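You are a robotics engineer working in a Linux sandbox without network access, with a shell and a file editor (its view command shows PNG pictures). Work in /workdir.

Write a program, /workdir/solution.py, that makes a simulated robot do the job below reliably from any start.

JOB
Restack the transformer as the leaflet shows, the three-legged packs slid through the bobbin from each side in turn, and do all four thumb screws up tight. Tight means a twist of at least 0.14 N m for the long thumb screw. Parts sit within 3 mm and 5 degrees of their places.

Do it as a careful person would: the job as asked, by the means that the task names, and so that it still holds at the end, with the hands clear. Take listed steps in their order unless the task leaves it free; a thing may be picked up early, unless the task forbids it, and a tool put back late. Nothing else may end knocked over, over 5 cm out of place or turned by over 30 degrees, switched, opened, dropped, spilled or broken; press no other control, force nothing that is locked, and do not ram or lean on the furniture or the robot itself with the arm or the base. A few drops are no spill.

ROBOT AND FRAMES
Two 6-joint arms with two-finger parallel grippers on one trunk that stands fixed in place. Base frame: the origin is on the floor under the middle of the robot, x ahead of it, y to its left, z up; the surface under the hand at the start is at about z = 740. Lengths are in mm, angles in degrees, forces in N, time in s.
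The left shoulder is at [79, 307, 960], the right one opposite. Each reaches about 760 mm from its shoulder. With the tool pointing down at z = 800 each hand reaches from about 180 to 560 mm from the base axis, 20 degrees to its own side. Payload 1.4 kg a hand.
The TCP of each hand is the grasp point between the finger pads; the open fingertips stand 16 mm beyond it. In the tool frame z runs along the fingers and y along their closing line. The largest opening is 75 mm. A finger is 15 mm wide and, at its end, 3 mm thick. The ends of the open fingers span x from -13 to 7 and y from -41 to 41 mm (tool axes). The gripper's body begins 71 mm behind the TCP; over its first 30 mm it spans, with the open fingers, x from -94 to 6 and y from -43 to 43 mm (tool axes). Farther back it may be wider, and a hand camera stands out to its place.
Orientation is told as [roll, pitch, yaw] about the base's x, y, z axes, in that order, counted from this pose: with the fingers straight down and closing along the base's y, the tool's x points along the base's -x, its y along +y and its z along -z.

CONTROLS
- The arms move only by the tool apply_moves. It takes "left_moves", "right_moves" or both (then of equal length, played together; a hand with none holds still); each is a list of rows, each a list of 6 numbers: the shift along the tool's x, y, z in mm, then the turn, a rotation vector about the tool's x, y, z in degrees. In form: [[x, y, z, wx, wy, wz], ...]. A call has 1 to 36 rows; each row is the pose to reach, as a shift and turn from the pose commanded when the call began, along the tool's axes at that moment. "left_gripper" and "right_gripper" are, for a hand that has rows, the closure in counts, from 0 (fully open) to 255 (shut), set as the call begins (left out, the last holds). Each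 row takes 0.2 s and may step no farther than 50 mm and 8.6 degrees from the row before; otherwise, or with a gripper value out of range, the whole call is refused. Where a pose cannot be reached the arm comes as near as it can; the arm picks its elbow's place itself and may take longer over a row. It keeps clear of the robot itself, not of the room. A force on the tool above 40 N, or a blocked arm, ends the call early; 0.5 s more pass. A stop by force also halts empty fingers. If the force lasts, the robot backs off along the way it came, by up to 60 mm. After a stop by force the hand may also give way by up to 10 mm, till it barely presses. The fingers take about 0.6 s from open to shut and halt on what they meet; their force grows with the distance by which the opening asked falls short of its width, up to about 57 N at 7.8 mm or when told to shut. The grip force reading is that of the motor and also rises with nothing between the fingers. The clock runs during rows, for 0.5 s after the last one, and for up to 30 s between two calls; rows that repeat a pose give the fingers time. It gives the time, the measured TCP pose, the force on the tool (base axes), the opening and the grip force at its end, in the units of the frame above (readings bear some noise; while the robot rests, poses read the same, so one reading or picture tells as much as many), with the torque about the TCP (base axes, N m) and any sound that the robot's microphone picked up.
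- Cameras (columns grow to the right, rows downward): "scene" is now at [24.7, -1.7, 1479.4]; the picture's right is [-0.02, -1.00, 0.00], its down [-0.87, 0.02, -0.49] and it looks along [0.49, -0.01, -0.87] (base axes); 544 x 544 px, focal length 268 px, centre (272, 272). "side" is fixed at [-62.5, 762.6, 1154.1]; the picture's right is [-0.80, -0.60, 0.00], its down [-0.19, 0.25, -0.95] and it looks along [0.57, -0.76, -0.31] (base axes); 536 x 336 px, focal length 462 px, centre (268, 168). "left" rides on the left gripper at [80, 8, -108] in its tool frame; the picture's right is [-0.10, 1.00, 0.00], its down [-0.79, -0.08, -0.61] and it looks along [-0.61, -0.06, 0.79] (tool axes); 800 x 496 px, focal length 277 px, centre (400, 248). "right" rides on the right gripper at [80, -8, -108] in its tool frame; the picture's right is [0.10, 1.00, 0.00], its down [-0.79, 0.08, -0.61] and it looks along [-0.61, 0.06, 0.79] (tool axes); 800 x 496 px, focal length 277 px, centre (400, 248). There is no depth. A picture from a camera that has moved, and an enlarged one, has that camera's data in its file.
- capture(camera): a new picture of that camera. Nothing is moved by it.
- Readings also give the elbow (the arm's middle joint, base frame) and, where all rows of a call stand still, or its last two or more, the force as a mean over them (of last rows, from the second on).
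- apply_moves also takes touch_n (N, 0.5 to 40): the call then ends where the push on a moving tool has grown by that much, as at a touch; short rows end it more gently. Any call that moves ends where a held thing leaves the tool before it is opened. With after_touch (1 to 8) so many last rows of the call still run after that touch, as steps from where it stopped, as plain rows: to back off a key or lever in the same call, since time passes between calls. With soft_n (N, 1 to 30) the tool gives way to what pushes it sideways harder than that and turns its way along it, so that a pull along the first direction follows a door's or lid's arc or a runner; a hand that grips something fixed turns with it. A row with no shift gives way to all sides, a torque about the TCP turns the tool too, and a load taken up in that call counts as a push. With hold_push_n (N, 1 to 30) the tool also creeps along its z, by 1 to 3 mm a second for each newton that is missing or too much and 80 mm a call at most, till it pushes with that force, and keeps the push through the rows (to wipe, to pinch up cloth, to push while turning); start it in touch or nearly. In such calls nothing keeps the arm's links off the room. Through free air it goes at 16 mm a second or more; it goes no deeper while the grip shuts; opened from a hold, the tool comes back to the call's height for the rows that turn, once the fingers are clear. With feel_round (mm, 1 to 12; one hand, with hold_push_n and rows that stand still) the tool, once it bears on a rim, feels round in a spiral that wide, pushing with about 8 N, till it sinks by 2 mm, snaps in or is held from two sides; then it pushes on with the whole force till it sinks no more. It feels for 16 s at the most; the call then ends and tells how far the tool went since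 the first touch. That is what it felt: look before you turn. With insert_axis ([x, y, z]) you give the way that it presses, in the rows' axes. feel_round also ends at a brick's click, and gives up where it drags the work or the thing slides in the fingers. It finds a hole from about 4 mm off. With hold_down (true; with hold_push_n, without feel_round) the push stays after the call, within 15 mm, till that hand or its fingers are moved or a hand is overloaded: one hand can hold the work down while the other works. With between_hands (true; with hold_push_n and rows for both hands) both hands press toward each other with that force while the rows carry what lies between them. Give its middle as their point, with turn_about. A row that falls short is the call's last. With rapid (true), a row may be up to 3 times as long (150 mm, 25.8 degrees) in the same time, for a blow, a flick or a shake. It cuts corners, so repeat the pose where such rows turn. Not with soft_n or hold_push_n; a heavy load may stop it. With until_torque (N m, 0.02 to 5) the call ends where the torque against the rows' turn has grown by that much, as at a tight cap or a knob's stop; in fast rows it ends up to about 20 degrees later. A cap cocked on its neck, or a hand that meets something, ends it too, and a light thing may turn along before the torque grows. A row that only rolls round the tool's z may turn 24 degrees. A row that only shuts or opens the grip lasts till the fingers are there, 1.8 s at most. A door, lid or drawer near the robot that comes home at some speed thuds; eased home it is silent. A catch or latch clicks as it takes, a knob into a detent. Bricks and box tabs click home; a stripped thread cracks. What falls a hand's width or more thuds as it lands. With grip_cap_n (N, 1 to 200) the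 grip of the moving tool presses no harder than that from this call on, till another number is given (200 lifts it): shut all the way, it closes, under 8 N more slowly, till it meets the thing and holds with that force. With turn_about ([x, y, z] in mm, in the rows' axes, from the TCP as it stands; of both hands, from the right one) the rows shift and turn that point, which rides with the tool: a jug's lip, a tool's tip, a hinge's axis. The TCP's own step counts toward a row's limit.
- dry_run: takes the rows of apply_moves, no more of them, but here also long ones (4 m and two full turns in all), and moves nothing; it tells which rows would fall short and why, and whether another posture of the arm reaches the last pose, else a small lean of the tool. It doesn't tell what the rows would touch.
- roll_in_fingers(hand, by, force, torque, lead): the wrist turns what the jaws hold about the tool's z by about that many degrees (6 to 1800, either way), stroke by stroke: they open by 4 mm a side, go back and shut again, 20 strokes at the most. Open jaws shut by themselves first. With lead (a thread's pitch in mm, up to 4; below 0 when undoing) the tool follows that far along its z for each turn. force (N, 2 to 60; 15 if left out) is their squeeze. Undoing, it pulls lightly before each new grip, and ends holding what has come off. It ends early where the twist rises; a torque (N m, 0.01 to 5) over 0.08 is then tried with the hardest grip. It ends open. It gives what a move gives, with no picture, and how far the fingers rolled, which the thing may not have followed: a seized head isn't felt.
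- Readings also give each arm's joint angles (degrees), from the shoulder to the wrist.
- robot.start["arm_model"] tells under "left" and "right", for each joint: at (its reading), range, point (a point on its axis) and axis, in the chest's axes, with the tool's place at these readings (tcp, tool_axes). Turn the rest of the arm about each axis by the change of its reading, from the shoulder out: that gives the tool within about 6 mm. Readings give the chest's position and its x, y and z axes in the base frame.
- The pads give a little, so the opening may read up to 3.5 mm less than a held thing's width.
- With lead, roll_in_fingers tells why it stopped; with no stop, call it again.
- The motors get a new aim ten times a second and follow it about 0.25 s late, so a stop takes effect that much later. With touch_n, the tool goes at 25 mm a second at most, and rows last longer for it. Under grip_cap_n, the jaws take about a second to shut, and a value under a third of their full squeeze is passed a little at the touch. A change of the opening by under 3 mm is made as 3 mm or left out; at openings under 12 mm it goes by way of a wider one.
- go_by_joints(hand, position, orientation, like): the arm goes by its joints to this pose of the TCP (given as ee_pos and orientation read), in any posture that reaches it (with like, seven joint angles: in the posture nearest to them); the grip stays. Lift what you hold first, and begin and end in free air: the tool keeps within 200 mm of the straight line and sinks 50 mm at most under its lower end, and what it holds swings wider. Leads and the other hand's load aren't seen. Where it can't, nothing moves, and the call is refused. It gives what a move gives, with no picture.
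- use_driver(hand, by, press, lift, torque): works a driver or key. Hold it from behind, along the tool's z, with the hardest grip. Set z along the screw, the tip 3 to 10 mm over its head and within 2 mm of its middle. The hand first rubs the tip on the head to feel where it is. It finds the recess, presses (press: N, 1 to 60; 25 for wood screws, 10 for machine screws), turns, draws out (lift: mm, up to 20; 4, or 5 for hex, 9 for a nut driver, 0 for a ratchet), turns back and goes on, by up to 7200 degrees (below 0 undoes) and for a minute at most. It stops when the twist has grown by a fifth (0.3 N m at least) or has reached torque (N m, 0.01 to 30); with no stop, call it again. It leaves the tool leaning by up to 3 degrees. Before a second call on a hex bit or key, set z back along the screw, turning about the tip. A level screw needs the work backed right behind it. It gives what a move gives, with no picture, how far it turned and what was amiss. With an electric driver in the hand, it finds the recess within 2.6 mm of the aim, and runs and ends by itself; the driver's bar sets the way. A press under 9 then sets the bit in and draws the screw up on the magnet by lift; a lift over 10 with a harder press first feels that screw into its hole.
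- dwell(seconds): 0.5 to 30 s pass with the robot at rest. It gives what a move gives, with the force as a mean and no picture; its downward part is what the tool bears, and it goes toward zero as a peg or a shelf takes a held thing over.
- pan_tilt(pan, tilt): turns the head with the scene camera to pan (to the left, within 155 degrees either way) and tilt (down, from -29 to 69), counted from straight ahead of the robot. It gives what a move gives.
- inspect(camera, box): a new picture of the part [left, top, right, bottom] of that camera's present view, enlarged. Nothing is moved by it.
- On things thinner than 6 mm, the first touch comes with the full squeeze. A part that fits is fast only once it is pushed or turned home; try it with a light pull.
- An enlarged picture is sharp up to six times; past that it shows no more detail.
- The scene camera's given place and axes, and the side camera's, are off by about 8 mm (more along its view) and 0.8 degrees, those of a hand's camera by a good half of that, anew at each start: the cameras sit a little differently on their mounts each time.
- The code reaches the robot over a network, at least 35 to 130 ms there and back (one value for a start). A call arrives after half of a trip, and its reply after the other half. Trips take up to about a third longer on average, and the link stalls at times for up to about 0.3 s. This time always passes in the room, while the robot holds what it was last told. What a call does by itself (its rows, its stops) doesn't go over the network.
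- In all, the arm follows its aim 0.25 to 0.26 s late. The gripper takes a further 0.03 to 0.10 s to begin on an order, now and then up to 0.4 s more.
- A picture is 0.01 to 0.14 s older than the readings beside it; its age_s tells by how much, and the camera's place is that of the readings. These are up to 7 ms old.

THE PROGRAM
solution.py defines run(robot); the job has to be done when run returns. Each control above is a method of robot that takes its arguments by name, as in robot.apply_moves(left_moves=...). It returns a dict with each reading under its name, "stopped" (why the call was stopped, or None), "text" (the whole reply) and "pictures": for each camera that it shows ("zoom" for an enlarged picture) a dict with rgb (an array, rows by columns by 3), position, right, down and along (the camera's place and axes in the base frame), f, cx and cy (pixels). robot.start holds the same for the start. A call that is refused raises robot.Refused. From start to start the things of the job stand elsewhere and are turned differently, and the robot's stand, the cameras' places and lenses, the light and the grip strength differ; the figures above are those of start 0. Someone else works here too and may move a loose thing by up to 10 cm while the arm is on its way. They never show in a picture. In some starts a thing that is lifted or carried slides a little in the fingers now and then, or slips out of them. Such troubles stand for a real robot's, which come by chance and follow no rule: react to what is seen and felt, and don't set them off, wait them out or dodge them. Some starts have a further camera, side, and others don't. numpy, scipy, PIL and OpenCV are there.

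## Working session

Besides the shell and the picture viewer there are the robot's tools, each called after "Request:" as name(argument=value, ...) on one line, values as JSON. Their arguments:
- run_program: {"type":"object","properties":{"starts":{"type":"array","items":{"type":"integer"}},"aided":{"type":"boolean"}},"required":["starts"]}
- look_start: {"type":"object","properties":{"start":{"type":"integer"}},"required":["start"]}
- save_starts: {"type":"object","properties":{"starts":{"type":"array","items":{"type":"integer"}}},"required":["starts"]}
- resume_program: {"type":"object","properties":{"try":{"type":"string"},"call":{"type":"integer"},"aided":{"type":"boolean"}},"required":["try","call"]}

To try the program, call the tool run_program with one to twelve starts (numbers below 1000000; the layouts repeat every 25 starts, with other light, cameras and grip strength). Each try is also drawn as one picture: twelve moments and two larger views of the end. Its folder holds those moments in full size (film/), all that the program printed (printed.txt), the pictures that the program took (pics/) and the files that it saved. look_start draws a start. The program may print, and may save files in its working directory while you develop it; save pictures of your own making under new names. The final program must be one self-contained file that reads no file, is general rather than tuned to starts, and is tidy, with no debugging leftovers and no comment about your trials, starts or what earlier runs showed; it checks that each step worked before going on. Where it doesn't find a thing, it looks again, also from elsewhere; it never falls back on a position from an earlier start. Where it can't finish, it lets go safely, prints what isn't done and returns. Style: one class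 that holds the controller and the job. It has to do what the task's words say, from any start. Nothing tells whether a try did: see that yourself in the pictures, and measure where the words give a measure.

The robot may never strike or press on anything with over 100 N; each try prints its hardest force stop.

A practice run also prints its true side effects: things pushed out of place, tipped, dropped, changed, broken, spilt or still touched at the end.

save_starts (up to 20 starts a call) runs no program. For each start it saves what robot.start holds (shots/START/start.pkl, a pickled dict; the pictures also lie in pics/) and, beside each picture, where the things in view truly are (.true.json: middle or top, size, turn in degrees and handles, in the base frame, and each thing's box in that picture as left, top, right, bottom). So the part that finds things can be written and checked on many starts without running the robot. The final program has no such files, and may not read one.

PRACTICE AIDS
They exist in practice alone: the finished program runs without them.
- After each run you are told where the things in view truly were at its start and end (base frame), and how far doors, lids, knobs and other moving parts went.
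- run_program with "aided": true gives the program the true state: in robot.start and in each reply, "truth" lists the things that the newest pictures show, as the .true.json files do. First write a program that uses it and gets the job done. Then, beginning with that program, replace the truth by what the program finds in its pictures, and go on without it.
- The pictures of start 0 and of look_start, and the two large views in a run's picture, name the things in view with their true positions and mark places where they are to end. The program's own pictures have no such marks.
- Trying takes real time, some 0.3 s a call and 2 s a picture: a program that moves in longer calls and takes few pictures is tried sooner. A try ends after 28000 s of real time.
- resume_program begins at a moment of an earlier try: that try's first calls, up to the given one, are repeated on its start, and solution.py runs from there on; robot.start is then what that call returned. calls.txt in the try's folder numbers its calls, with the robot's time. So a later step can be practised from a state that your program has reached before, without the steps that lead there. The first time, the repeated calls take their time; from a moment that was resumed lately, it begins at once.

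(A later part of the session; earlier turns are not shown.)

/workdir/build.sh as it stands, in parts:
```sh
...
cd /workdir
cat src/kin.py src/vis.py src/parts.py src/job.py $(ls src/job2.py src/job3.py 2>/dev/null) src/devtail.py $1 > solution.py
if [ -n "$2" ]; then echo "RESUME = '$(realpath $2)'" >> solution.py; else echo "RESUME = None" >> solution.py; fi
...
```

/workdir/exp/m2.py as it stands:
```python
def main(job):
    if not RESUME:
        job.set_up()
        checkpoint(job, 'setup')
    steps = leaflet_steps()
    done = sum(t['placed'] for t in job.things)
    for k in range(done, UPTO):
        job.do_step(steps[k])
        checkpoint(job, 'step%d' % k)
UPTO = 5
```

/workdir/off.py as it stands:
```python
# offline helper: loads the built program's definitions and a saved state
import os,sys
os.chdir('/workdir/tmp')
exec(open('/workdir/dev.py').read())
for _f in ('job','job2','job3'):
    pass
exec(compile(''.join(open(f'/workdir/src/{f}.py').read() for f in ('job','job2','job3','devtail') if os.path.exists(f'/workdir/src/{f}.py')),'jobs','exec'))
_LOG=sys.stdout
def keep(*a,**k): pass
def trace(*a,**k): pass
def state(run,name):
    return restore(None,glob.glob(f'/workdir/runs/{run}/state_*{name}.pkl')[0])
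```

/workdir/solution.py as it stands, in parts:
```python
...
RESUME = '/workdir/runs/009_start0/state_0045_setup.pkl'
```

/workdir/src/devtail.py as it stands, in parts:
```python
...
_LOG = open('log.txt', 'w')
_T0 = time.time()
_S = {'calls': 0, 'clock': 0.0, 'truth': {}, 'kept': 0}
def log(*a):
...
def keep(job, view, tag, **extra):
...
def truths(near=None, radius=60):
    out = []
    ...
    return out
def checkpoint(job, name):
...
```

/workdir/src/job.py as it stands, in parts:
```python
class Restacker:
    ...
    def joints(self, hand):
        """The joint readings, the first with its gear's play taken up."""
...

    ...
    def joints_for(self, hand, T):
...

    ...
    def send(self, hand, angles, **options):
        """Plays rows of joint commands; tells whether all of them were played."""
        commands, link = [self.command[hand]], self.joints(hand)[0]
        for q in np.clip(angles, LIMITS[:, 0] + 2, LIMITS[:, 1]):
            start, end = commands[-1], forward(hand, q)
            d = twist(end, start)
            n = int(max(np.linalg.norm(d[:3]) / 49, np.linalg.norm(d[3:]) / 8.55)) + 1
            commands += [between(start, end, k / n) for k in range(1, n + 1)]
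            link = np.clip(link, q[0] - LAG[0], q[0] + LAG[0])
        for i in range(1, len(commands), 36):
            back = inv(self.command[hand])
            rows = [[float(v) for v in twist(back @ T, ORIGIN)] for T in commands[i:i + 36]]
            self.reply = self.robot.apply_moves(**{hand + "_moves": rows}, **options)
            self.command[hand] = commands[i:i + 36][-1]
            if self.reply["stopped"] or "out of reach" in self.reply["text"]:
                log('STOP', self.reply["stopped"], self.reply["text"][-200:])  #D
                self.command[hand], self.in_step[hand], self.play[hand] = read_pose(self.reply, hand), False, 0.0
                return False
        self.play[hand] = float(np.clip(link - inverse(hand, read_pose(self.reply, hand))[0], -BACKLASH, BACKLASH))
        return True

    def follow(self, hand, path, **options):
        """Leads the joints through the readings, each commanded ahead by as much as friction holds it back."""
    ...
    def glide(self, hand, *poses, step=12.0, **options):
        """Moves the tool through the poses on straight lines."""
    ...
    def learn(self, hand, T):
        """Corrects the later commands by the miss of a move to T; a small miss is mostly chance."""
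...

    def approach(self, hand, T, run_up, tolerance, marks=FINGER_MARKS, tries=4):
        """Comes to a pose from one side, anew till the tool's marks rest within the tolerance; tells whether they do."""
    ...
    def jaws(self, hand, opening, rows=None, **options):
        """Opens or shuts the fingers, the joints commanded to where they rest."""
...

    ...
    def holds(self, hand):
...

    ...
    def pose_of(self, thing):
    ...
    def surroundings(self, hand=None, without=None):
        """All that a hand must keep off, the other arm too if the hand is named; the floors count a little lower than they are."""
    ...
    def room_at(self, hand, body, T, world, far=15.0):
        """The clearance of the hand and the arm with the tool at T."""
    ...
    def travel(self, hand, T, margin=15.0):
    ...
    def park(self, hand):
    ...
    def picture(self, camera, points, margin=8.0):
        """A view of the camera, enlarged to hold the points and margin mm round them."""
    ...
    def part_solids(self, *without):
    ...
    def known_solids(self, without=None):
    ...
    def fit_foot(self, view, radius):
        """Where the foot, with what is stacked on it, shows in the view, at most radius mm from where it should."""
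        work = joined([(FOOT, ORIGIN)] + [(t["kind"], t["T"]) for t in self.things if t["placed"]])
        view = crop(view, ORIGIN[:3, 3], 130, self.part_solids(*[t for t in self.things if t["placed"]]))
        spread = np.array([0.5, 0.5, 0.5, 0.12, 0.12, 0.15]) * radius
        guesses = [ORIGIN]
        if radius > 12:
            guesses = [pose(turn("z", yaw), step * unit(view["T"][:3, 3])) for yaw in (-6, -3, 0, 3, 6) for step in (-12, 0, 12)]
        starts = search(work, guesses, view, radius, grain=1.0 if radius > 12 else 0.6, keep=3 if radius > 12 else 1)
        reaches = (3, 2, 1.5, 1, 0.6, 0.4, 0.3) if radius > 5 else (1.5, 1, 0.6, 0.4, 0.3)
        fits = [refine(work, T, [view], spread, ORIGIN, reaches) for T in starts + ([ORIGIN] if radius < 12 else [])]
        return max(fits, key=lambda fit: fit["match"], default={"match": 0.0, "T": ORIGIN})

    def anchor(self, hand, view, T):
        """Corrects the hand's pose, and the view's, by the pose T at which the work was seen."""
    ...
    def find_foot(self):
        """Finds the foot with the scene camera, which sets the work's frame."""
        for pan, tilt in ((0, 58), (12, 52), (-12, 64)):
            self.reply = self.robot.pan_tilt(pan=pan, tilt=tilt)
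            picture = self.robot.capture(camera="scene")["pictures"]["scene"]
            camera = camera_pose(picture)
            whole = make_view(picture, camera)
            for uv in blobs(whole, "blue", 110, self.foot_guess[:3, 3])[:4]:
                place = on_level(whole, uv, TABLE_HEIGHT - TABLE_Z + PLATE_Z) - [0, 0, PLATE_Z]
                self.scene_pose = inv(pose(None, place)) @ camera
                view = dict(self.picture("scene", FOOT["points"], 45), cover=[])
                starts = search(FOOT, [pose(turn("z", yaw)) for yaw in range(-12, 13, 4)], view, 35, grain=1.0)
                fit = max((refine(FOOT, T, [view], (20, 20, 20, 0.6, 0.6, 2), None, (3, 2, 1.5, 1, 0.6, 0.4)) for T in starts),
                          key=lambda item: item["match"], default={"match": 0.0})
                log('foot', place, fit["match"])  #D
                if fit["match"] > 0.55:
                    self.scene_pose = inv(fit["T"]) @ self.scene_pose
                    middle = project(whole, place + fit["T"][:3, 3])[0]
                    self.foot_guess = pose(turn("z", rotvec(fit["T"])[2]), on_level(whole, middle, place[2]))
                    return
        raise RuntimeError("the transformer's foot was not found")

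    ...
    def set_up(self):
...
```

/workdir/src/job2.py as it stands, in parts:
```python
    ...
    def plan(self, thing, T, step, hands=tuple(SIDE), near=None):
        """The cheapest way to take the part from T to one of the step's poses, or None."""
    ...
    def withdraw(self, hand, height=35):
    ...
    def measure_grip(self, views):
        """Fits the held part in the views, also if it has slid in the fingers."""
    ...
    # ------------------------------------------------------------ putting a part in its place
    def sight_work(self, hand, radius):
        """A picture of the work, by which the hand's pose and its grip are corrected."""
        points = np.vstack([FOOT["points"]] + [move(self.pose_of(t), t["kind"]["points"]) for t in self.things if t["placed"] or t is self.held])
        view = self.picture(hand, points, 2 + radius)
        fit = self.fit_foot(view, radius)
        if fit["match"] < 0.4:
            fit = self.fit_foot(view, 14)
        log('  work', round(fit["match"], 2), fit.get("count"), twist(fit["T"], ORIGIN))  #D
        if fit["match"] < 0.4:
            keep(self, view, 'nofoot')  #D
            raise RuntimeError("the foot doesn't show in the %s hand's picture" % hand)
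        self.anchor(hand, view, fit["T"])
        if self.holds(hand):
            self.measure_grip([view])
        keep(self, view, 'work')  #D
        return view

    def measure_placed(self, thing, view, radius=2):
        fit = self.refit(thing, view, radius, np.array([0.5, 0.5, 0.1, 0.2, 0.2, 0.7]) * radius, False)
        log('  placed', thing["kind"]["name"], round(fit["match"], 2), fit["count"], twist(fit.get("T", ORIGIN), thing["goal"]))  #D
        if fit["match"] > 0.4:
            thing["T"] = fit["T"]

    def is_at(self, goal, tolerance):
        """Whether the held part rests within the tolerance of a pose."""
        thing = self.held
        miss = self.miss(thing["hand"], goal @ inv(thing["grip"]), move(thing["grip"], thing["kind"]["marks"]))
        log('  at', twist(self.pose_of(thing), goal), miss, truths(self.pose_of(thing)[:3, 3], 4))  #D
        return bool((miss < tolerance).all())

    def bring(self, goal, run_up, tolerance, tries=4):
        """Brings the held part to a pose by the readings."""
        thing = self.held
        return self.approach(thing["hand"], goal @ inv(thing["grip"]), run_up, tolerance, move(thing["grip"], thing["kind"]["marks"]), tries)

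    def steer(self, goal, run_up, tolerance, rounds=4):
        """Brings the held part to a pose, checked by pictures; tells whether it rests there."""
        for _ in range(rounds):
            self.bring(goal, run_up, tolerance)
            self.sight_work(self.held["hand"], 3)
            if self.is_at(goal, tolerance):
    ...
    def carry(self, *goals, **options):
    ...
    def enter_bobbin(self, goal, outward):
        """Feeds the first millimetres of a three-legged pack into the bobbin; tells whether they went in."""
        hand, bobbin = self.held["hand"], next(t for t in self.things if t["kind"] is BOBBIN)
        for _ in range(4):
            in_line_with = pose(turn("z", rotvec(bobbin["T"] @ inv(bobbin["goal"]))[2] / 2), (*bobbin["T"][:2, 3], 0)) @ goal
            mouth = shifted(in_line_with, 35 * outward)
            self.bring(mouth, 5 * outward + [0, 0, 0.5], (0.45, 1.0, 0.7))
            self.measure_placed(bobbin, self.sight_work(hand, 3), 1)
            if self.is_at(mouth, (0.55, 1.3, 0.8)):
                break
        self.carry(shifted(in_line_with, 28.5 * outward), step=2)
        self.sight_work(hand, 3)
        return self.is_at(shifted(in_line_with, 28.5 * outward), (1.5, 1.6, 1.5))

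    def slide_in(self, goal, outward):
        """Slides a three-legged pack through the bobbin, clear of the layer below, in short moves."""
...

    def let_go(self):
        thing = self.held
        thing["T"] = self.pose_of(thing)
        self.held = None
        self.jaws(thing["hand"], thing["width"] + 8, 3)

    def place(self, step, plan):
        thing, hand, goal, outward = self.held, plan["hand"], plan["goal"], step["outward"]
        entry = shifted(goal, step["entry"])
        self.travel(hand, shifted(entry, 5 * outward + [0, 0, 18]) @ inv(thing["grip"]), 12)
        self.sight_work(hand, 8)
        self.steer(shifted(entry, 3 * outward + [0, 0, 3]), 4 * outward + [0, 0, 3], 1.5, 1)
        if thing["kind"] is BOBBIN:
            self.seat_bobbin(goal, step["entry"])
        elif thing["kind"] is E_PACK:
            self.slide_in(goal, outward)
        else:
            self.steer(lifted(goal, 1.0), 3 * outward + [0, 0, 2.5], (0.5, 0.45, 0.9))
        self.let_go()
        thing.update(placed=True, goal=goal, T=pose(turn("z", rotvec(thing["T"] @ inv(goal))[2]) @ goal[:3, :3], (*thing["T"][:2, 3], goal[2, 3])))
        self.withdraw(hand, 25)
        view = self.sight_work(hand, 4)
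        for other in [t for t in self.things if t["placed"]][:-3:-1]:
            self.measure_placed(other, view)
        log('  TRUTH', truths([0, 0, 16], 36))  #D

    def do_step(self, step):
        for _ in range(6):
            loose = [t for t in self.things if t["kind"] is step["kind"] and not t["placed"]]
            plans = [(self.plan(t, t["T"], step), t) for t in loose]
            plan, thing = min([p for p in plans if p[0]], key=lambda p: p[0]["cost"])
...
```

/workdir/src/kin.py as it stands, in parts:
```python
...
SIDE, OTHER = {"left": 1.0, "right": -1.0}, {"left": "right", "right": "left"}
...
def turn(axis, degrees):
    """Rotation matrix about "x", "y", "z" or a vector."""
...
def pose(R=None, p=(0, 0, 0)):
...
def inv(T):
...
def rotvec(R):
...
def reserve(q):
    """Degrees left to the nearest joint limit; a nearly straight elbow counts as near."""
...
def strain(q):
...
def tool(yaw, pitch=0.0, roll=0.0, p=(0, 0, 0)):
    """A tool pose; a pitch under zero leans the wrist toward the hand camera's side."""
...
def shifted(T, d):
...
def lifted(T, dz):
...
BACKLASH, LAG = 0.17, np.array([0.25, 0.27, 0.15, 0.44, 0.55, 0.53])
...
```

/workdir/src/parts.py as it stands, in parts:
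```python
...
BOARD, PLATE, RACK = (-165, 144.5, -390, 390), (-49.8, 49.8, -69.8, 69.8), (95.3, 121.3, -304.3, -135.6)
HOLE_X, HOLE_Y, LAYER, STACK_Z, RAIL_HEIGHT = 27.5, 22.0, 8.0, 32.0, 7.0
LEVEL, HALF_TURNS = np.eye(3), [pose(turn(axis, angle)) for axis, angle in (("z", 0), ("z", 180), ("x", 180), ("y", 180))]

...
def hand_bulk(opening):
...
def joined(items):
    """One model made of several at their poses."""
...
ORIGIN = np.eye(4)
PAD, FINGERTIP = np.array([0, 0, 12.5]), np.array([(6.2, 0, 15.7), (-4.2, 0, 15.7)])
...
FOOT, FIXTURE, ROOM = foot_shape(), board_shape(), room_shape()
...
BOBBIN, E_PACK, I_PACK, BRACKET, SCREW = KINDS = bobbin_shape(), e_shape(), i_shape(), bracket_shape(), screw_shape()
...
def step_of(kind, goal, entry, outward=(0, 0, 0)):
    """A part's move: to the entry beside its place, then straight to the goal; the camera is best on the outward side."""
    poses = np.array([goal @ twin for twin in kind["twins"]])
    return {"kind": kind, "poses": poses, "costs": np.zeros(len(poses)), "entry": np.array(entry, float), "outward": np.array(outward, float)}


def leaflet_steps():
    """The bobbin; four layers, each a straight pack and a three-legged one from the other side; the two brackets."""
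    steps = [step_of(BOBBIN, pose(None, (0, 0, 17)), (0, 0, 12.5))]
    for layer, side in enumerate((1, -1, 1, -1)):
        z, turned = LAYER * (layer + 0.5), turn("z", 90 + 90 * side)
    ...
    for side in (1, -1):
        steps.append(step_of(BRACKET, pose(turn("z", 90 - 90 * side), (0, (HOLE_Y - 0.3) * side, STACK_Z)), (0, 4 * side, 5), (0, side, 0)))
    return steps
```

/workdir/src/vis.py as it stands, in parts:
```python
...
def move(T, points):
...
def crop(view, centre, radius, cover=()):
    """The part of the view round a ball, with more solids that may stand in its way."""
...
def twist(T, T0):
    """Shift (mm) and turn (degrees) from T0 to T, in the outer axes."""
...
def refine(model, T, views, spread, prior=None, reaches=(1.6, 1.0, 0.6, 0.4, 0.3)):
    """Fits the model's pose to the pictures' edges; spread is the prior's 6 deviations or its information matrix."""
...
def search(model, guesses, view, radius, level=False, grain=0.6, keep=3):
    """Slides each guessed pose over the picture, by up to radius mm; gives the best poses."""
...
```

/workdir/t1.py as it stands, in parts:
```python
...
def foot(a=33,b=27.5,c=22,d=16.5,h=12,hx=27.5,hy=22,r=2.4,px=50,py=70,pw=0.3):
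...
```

View /workdir/runs/016_start0/film.png

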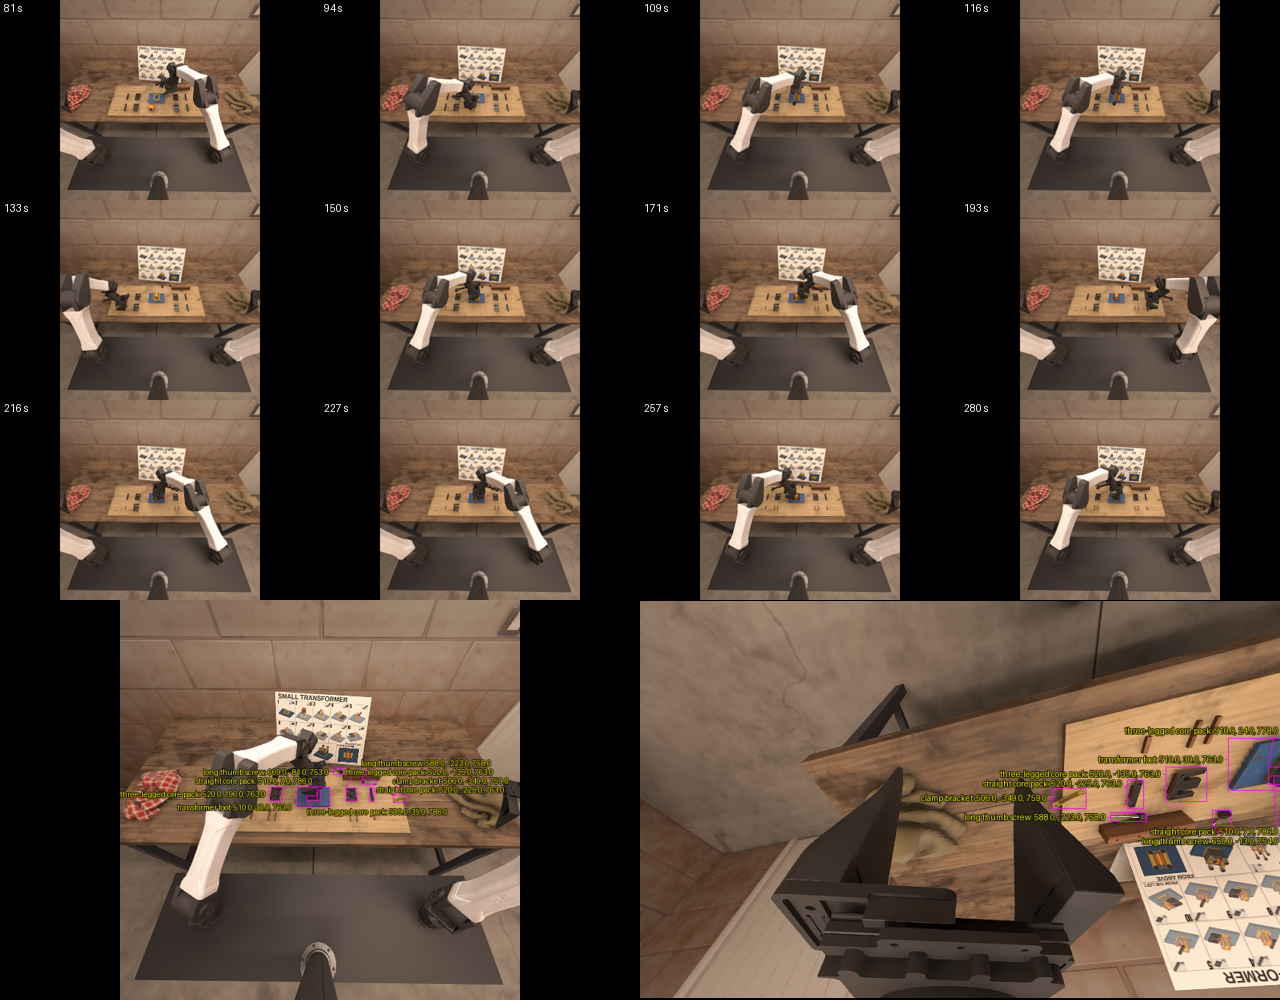

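```bash
cd /workdir
python3 - <<'E'
s=open('src/job.py').read()
s=s.replace('''        commands, link = [self.command[hand]], self.joints(hand)[0]
''','''        commands, link, speed = [self.command[hand]], self.joints(hand)[0], 0.0
''')
s=s.replace('''            link = np.clip(link, q[0] - LAG[0], q[0] + LAG[0])
''','''            moved = np.clip(link, q[0] - LAG[0], q[0] + LAG[0]) - link
            link, speed = link + moved, moved if abs(moved) > 0.01 else speed
        link += 2 * BACKLASH * np.sign(speed) * np.clip(2 * abs(speed) - 0.8, 0, 1)
''')
s=s.replace('''        work = joined([(FOOT, ORIGIN)] + [(t["kind"], t["T"]) for t in self.things if t["placed"]])
        view = crop(view, ORIGIN[:3, 3], 130, self.part_solids(*[t for t in self.things if t["placed"]]))
''','''        view = crop(view, ORIGIN[:3, 3], 130, self.part_solids())
''').replace("search(work, guesses","search(FOOT, guesses").replace("refine(work, T","refine(FOOT, T")
s=s.replace("Where the foot, with what is stacked on it, shows","Where the foot shows")
open('src/job.py','w').write(s)

s=open('src/parts.py').read()
s=s.replace("HOLE_X, HOLE_Y, LAYER, STACK_Z, RAIL_HEIGHT = 27.5, 22.0, 8.0, 32.0, 7.0","HOLE_X, HOLE_Y, LAYER, STACK_Z, RAIL_HEIGHT = 27.5, 22.0, 8.0, 32.0, 7.0\nHEAD_WIDTH, SEATED_Z, RELEASE_Z, LEAD = 18.0, 54.0, 76.0, 0.7")
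s=s.replace('''the two brackets."""''','''the two brackets; the four screws."""''')
s=s.replace('''    return steps
''','''    for x, y in ((1, -1), (-1, 1), (1, 1), (-1, -1)):
        steps.append(step_of(SCREW, pose(None, (x * HOLE_X, y * HOLE_Y, RELEASE_Z)), (0, 0, 21)))
    return steps
''')
s=s.replace('''    poses = np.array([goal @ twin for twin in kind["twins"]])
    return {"kind"''','''    twins = [pose(turn("z", yaw)) for yaw in range(0, 360, 15)] if kind is SCREW else kind["twins"]
    poses = np.array([goal @ twin for twin in twins])
    return {"kind"''')
open('src/parts.py','w').write(s)

s=open('src/job2.py').read()
a=s.index('    def sight_work'); b=s.index('    def is_at')
s=s[:a]+'''    def sight_work(self, hand, radius):
        """Pictures of the work, by which the hand's pose and its grip are corrected."""
        points = np.vstack([FOOT["points"]] + [move(self.pose_of(t), t["kind"]["points"]) for t in self.things if t["placed"] or t is self.held])
        view = self.picture(hand, points, 2 + radius)
        fit = self.fit_foot(view, radius)
        if fit["match"] < 0.45:
            fit = self.fit_foot(view, 14)
        log('  work', round(fit["match"], 2), fit.get("count"), twist(fit["T"], ORIGIN))  #D
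        if fit["match"] < 0.45:
            keep(self, view, 'nofoot')  #D
            raise RuntimeError("the foot doesn't show in the %s hand's picture" % hand)
        self.anchor(hand, view, fit["T"])
        views = [view]
        if self.holds(hand):
            second = self.scene_view() if self.held["kind"] is SCREW or DEBUG_SCENE else None
            self.measure_grip(views + ([second] if self.held["kind"] is SCREW else []))
            if second: keep(self, second, 'scene')  #D
        keep(self, view, 'work')  #D
        return view

    def scene_view(self):
        """The scene camera's picture of the work, its pose corrected by the foot."""
        view = self.picture("scene", np.array([(0, 0, 20.0)]))
        fit = refine(FOOT, ORIGIN, [crop(view, ORIGIN[:3, 3], 130, self.part_solids())], (2, 2, 0.1, 0.02, 0.02, 0.7), None, (3, 2, 1.2, 0.8, 0.6))
        log('  scene', round(fit["match"], 2), fit["count"], twist(fit["T"], ORIGIN))  #D
        if fit["match"] > 0.45:
            view["T"] = self.scene_pose = inv(fit["T"]) @ self.scene_pose
        return view

    def measure_placed(self, thing, view, spread=1.0):
        """Measures where a part lies on its level in the stack."""
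        view = crop(view, thing["T"][:3, 3], 80, self.known_solids(thing))
        spread = (spread, spread, 0.01, 0.01, 0.01, 1.5 * spread)
        starts = [shifted(thing["T"], (x, y, 0)) for x, y in ((0, 0), (1.2, 0), (-1.2, 0), (0, 1.5), (0, -1.5))]
        fit = max((refine(thing["kind"], T, [view], spread, thing["T"], (1, 0.6, 0.4, 0.3)) for T in starts), key=lambda item: item["match"])
        log('  placed', thing["kind"]["name"], round(fit["match"], 2), fit["count"], twist(fit["T"], thing["goal"])[[0, 1, 5]])  #D
        if fit["match"] > 0.4:
            thing["T"] = fit["T"]

'''+s[b:]
s=s.replace('''            self.measure_placed(bobbin, self.sight_work(hand, 3), 1)''','''            self.measure_placed(bobbin, self.sight_work(hand, 3), 0.5)''')
s=s.replace('''        elif thing["kind"] is E_PACK:
            self.slide_in(goal, outward)
        else:
            self.steer(lifted(goal, 1.0), 3 * outward + [0, 0, 2.5], (0.5, 0.45, 0.9))
        self.let_go()
        thing.update(placed=True, goal=goal, T=pose(turn("z", rotvec(thing["T"] @ inv(goal))[2]) @ goal[:3, :3], (*thing["T"][:2, 3], goal[2, 3])))
        self.withdraw(hand, 25)
        view = self.sight_work(hand, 4)
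        for other in [t for t in self.things if t["placed"]][:-3:-1]:
            self.measure_placed(other, view)
        log('  TRUTH', truths([0, 0, 16], 36))  #D
''','''        elif thing["kind"] is E_PACK:
            self.slide_in(goal, outward)
        elif thing["kind"] is SCREW:
            self.feed_screw(goal, step["entry"])
        else:
            self.steer(lifted(goal, 1.0), 3 * outward + [0, 0, 2.5], (0.5, 1.3 if thing["kind"] is I_PACK else 0.45, 0.9), 3)
        self.let_go()
        thing.update(placed=True, goal=goal, T=pose(turn("z", rotvec(thing["T"] @ inv(goal))[2]) @ goal[:3, :3], (*thing["T"][:2, 3], goal[2, 3])))
        self.withdraw(hand, 25)
        view = self.sight_work(hand, 4)
        if thing["kind"] is SCREW:
            self.measure_screw(thing, view, (57, 78))
        else:
            self.measure_placed(thing, view)
        log('  TRUTH', truths([0, 0, 22], 44))  #D
''')
s=s.replace('''    def let_go(self):''','''    def feed_screw(self, goal, entry):
        """Lowers a screw's tip into its hole; from the hole's rim it is lifted and aimed anew."""
        hand = self.held["hand"]
        for _ in range(5):
            self.steer(shifted(goal, entry), (0, 0, 4), (0.7, 0.7, 1.2), 3)
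            for height in (13, 6.5, 0):
                station = lifted(goal, height)
                self.carry(station, step=2)
                if height > 10:
                    self.sight_work(hand, 3)
                if not self.is_at(station, (2.5, 2.5, 2.2)):
                    break
                self.learn(hand, station @ inv(self.held["grip"]))
            if self.pose_of(self.held)[2, 3] < goal[2, 3] + 9:
                return
        raise RuntimeError("a screw doesn't go into its hole")

    def let_go(self):''')
open('src/job2.py','w').write(s)

open('src/job3.py','w').write('''
    # ------------------------------------------------------------ squaring the stack
    def square_stack(self):
        """Presses the packs from both sides till their faces are flush with the frame's."""
        options = []
        for hand in SIDE:
            world = self.surroundings()
            for pitch in range(-40, 1, 8):
                R = tool(0, pitch)[:3, :3]
                T = pose(R, [0, 0, -4 - ((FINGERTIP - PAD) @ R.T)[:, 2].min()] - R @ PAD)
                q = self.joints_for(hand, np.array([T, lifted(T, 55)]))
                if reserve(q).min() > 4 and self.room_at(hand, hand_bulk(70), T, world, 6) > 2:
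                    options.append((strain(q).sum() + abs(pitch) / 40, hand, T))
        _, hand, T = min(options, key=lambda option: option[0])
        log('SQUARE', hand, self.joints_for(hand, T).round(), twist(T, ORIGIN))  #D
        self.park(OTHER[hand])
        self.travel(hand, lifted(T, 55))
        self.jaws(hand, 70)
        self.sight_work(hand, 8)
        self.approach(hand, lifted(T, 40), (0, 0, 6), 1.5, tries=2)
        self.sight_work(hand, 3)
        self.approach(hand, T, (0, 0, 6), 0.7, tries=3)
        width = self.jaws(hand, 0, 8, grip_cap_n=25)
        log('  squeezed', width, self.reply[hand + "_grip_force"], truths([0, 0, 16], 36))  #D
        self.jaws(hand, 70, 3)
        self.glide(hand, lifted(T, 55), step=10)
        view = self.sight_work(hand, 5)
        for thing in self.things:
            if thing["placed"]:
                self.measure_placed(thing, view)

    # ------------------------------------------------------------ doing up the screws
    def measure_screw(self, thing, view, heights):
        """Measures how high, and how upright, a screw stands in its hole."""
        view = crop(view, thing["T"][:3, 3], 70, self.known_solids(thing))
        starts = [pose(None, (*thing["goal"][:2, 3], z)) for z in np.arange(heights[0], heights[1] + 0.1, 1.5)]
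        fit = max((refine(SCREW, T, [view], (0.5, 0.5, 3, 1, 1, 0.1), None, (1.5, 1, 0.6, 0.4, 0.3)) for T in starts), key=lambda item: item["match"])
        log('  screw', round(fit["match"], 2), fit["count"], twist(fit["T"], pose(None, (*thing["goal"][:2, 3], 0)))[:5], truths(fit["T"][:3, 3] - [0, 0, 27], 14))  #D
        if fit["match"] > 0.4:
            thing["T"] = fit["T"]

    def head_grip(self, head, yaw, pitch):
        """The tool's pose with the pads on a standing screw's head."""
        R = tool(yaw, pitch)[:3, :3]
        return pose(R, head + [0, 0, -4 - ((FINGERTIP - PAD) @ R.T)[:, 2].min()] - R @ PAD)

    def plan_strokes(self, thing):
        """The hand, its lean and the headings between which it can turn the screw."""
        world, best = self.surroundings(without=thing), None
        head, yaws = np.r_[thing["goal"][:2, 3], SEATED_Z], np.arange(170, -171, -5.0)
        for hand in SIDE:
            for pitch in (-15, -24, -33, -42):
                poses = np.array([self.head_grip(head, yaw, pitch) for yaw in yaws])
                able = np.minimum(reserve(self.joints_for(hand, poses)), reserve(self.joints_for(hand, lifted(poses, 14)))) > 7
                run = []
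                for yaw, T, ok in zip(yaws, poses, able):
                    run = run + [yaw] if ok and self.room_at(hand, hand_bulk(28), T, world, 4) > 1.5 else []
                    merit = len(run) * 5 + pitch
                    if len(run) > 6 and (best is None or merit > best[0]):
                        best = merit, hand, pitch, run
        if best is None:
            raise RuntimeError("no hand can turn a screw")
        middle, half = np.mean(best[3]), min(best[3][0] - best[3][-1], 200) / 2
        return best[1], best[2], middle + half, middle - half

    def circle(self, hand, head, pitch, start, end, sink=0.0, step=7.5, still=0, **options):
        """Turns the hand about the screw's axis; tells whether it went all the way."""
        shares = np.linspace(0, 1, int(abs(end - start) / step) + 2)
        poses = [self.head_grip(head - [0, 0, sink * share], start + share * (end - start), pitch) for share in shares[1:]]
        return self.follow(hand, np.array([self.joints(hand)] * still + list(self.joints_for(hand, np.array(poses)))), **options)
''')
s=open('src/devtail.py').read()
s=s.replace("_T0 = time.time()","_T0 = time.time()\nDEBUG_SCENE = True")
open('src/devtail.py','w').write(s)
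open('exp/m2.py','w').write('''def main(job):
    if not RESUME:
        job.set_up()
        checkpoint(job, 'setup')
    steps = leaflet_steps()
    done = sum(t['placed'] for t in job.things)
    for k in range(done, UPTO):
        if k == 9 and not getattr(job, 'squared', False):
            job.square_stack()
            job.squared = True
            checkpoint(job, 'square')
        job.do_step(steps[k])
        checkpoint(job, 'step%d' % k)
UPTO = 11
''')
E
cat > t24.py <<'E'
exec(open('/workdir/off.py').read())
job=state('016_start0','step4')
steps=leaflet_steps()
for k in range(5,15):
    step=steps[k]; t0=time.time()
    loose=[t for t in job.things if t['kind'] is step['kind'] and not t['placed']]
    plans=[(job.plan(t,t['T'],step),t) for t in loose]
    print(k,step['kind']['name'],[None if p is None else (p['hand'],round(p['cost'],1)) for p,t in plans],round(time.time()-t0,1))
    ok=[p for p in plans if p[0]]
    if not ok: continue
    p,t=min(ok,key=lambda p:p[0]['cost'])
    G=p['goal']@inv(t['T'])@p['pick']
    print('    ',t['T'][:3,3],job.joints_for(p['hand'],p['pick']).round(),job.joints_for(p['hand'],G).round(),'z axis',G[:3,2],'x',G[:3,0])
    t.update(placed=True,goal=p['goal'],T=p['goal'] if step['kind'] is not SCREW else pose(None,(*p['goal'][:2,3],60)))
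for t in job.things:
    if t['kind'] is SCREW and t['placed']:
        t0=time.time(); print(t['goal'][:2,3],job.plan_strokes(t),round(time.time()-t0,1))
E
python3 t24.py
```

```text
5 straight pack [('left', np.float64(1.9)), ('right', np.float64(3.7))] 0.2
     [ 10.74 255.69 -11.69] [  2.  53.  73.  56. 114.  91.] [-27.  57.  57.  56. 109.  60.] z axis [-0.   -0.39 -0.92] x [-0.    0.92 -0.39]
6 three-legged pack [('left', np.float64(4.9)), ('right', np.float64(2.6))] 0.1
     [  10.34 -166.06  -11.8 ] [ 11.  53.  76.  42.  55. -73.] [ 29.  59.  58.  44.  58. -54.] z axis [ 0.    0.57 -0.82] x [-0.   -0.82 -0.57]
7 straight pack [('right', np.float64(2.3))] 0.1
     [  10.47 -255.57  -11.76] [  1.  52.  77.  50.  54. -87.] [ 29.  58.  56.  48.  61. -55.] z axis [-0.    0.52 -0.85] x [ 0.   -0.85 -0.52]
8 three-legged pack [('left', np.float64(2.0))] 0.1
     [ 11.28 166.25 -12.6 ] [ -9.  53.  73.  50. 114.  79.] [-27.  57.  57.  54. 112.  59.] z axis [-0.   -0.45 -0.9 ] x [ 0.    0.9  -0.45]
9 bracket [None, ('left', np.float64(1.4))] 0.4
     [ 18.99 409.98 -27.01] [ 18.  56.  69.  49.  80. -65.] [-30.  49.  70.  41.  76. -29.] z axis [ 0.4   0.   -0.92] x [-0.92 -0.   -0.4 ]
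10 bracket [('right', np.float64(1.2))] 0.1
     [  -2.03 -378.39  -21.48] [ -3.  41.  96.  29. 111.  65.] [ 36.  53.  62.  42. 103.  35.] z axis [ 0.44 -0.   -0.9 ] x [-0.9   0.   -0.44]
11 thumb screw [('right', np.float64(4.3)), ('right', np.float64(2.8)), ('right', np.float64(7.9))] 0.6
     [124.25 -50.29 -12.73] [27. 67. 55. 16. 97. 12.] [  46.   64.   45.   62.  119. -104.] z axis [ 0.46 -0.27 -0.85] x [ 0.73 -0.42  0.53]
12 thumb screw [('right', np.float64(4.3)), ('right', np.float64(8.0))] 0.7
     [ 139.07 -126.4   -12.4 ] [ 16.  74.  38.  36.  76. -18.] [ 24.  60.  55.  57.  51. 103.] z axis [-0.16  0.58 -0.8 ] x [-0.21  0.77  0.6 ]
13 thumb screw [('right', np.float64(9.3))] 0.6
     [  82.69 -226.95  -13.05] [ 19.  57.  76.  25. 107. -61.] [ 32.  45. 110. -49.  74.  -3.] z axis [ 0.65  0.7  -0.28] x [-0.19 -0.21 -0.96]
14 thumb screw [] 0.0
[-27.5  22. ] ('left', -15, np.float64(65.0), np.float64(-130.0)) 0.3
[ 27.5 -22. ] ('left', -42, np.float64(30.0), np.float64(-95.0)) 0.2
[27.5 22. ] ('left', -42, np.float64(40.0), np.float64(-95.0)) 0.2
```

```bash
cd /workdir && ls && wc -l src/*.py exp/*.py
```

```text
__pycache__
build.sh
dev.py
exp
mont.py
off.py
pics
runs
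shots
solution.py
src
start0
t1.py
t10.py
t11.py
t12.py
t13.py
t14.py
t15.py
t16.py
t17.py
t18.py
t19.py
t2.py
t20.py
t21.py
t22.py
t23.py
t24.py
t3.py
t4.py
t5.py
t6.py
t7.py
t8.py
t9.py
tl.py
tmp
tr.py
    80 src/devtail.py
   471 src/job.py
   181 src/job0.py
   304 src/job2.py
    70 src/job3.py
   128 src/kin.py
   252 src/parts.py
   387 src/vis.py
    54 exp/base.py
    28 exp/d1.py
    33 exp/d2.py
    54 exp/d3.py
    19 exp/d4.py
    45 exp/fric.py
     5 exp/m1.py
    14 exp/m2.py
    39 exp/n1.py
    34 exp/n2.py
    26 exp/n3.py
    25 exp/n4.py
  2249 total
```

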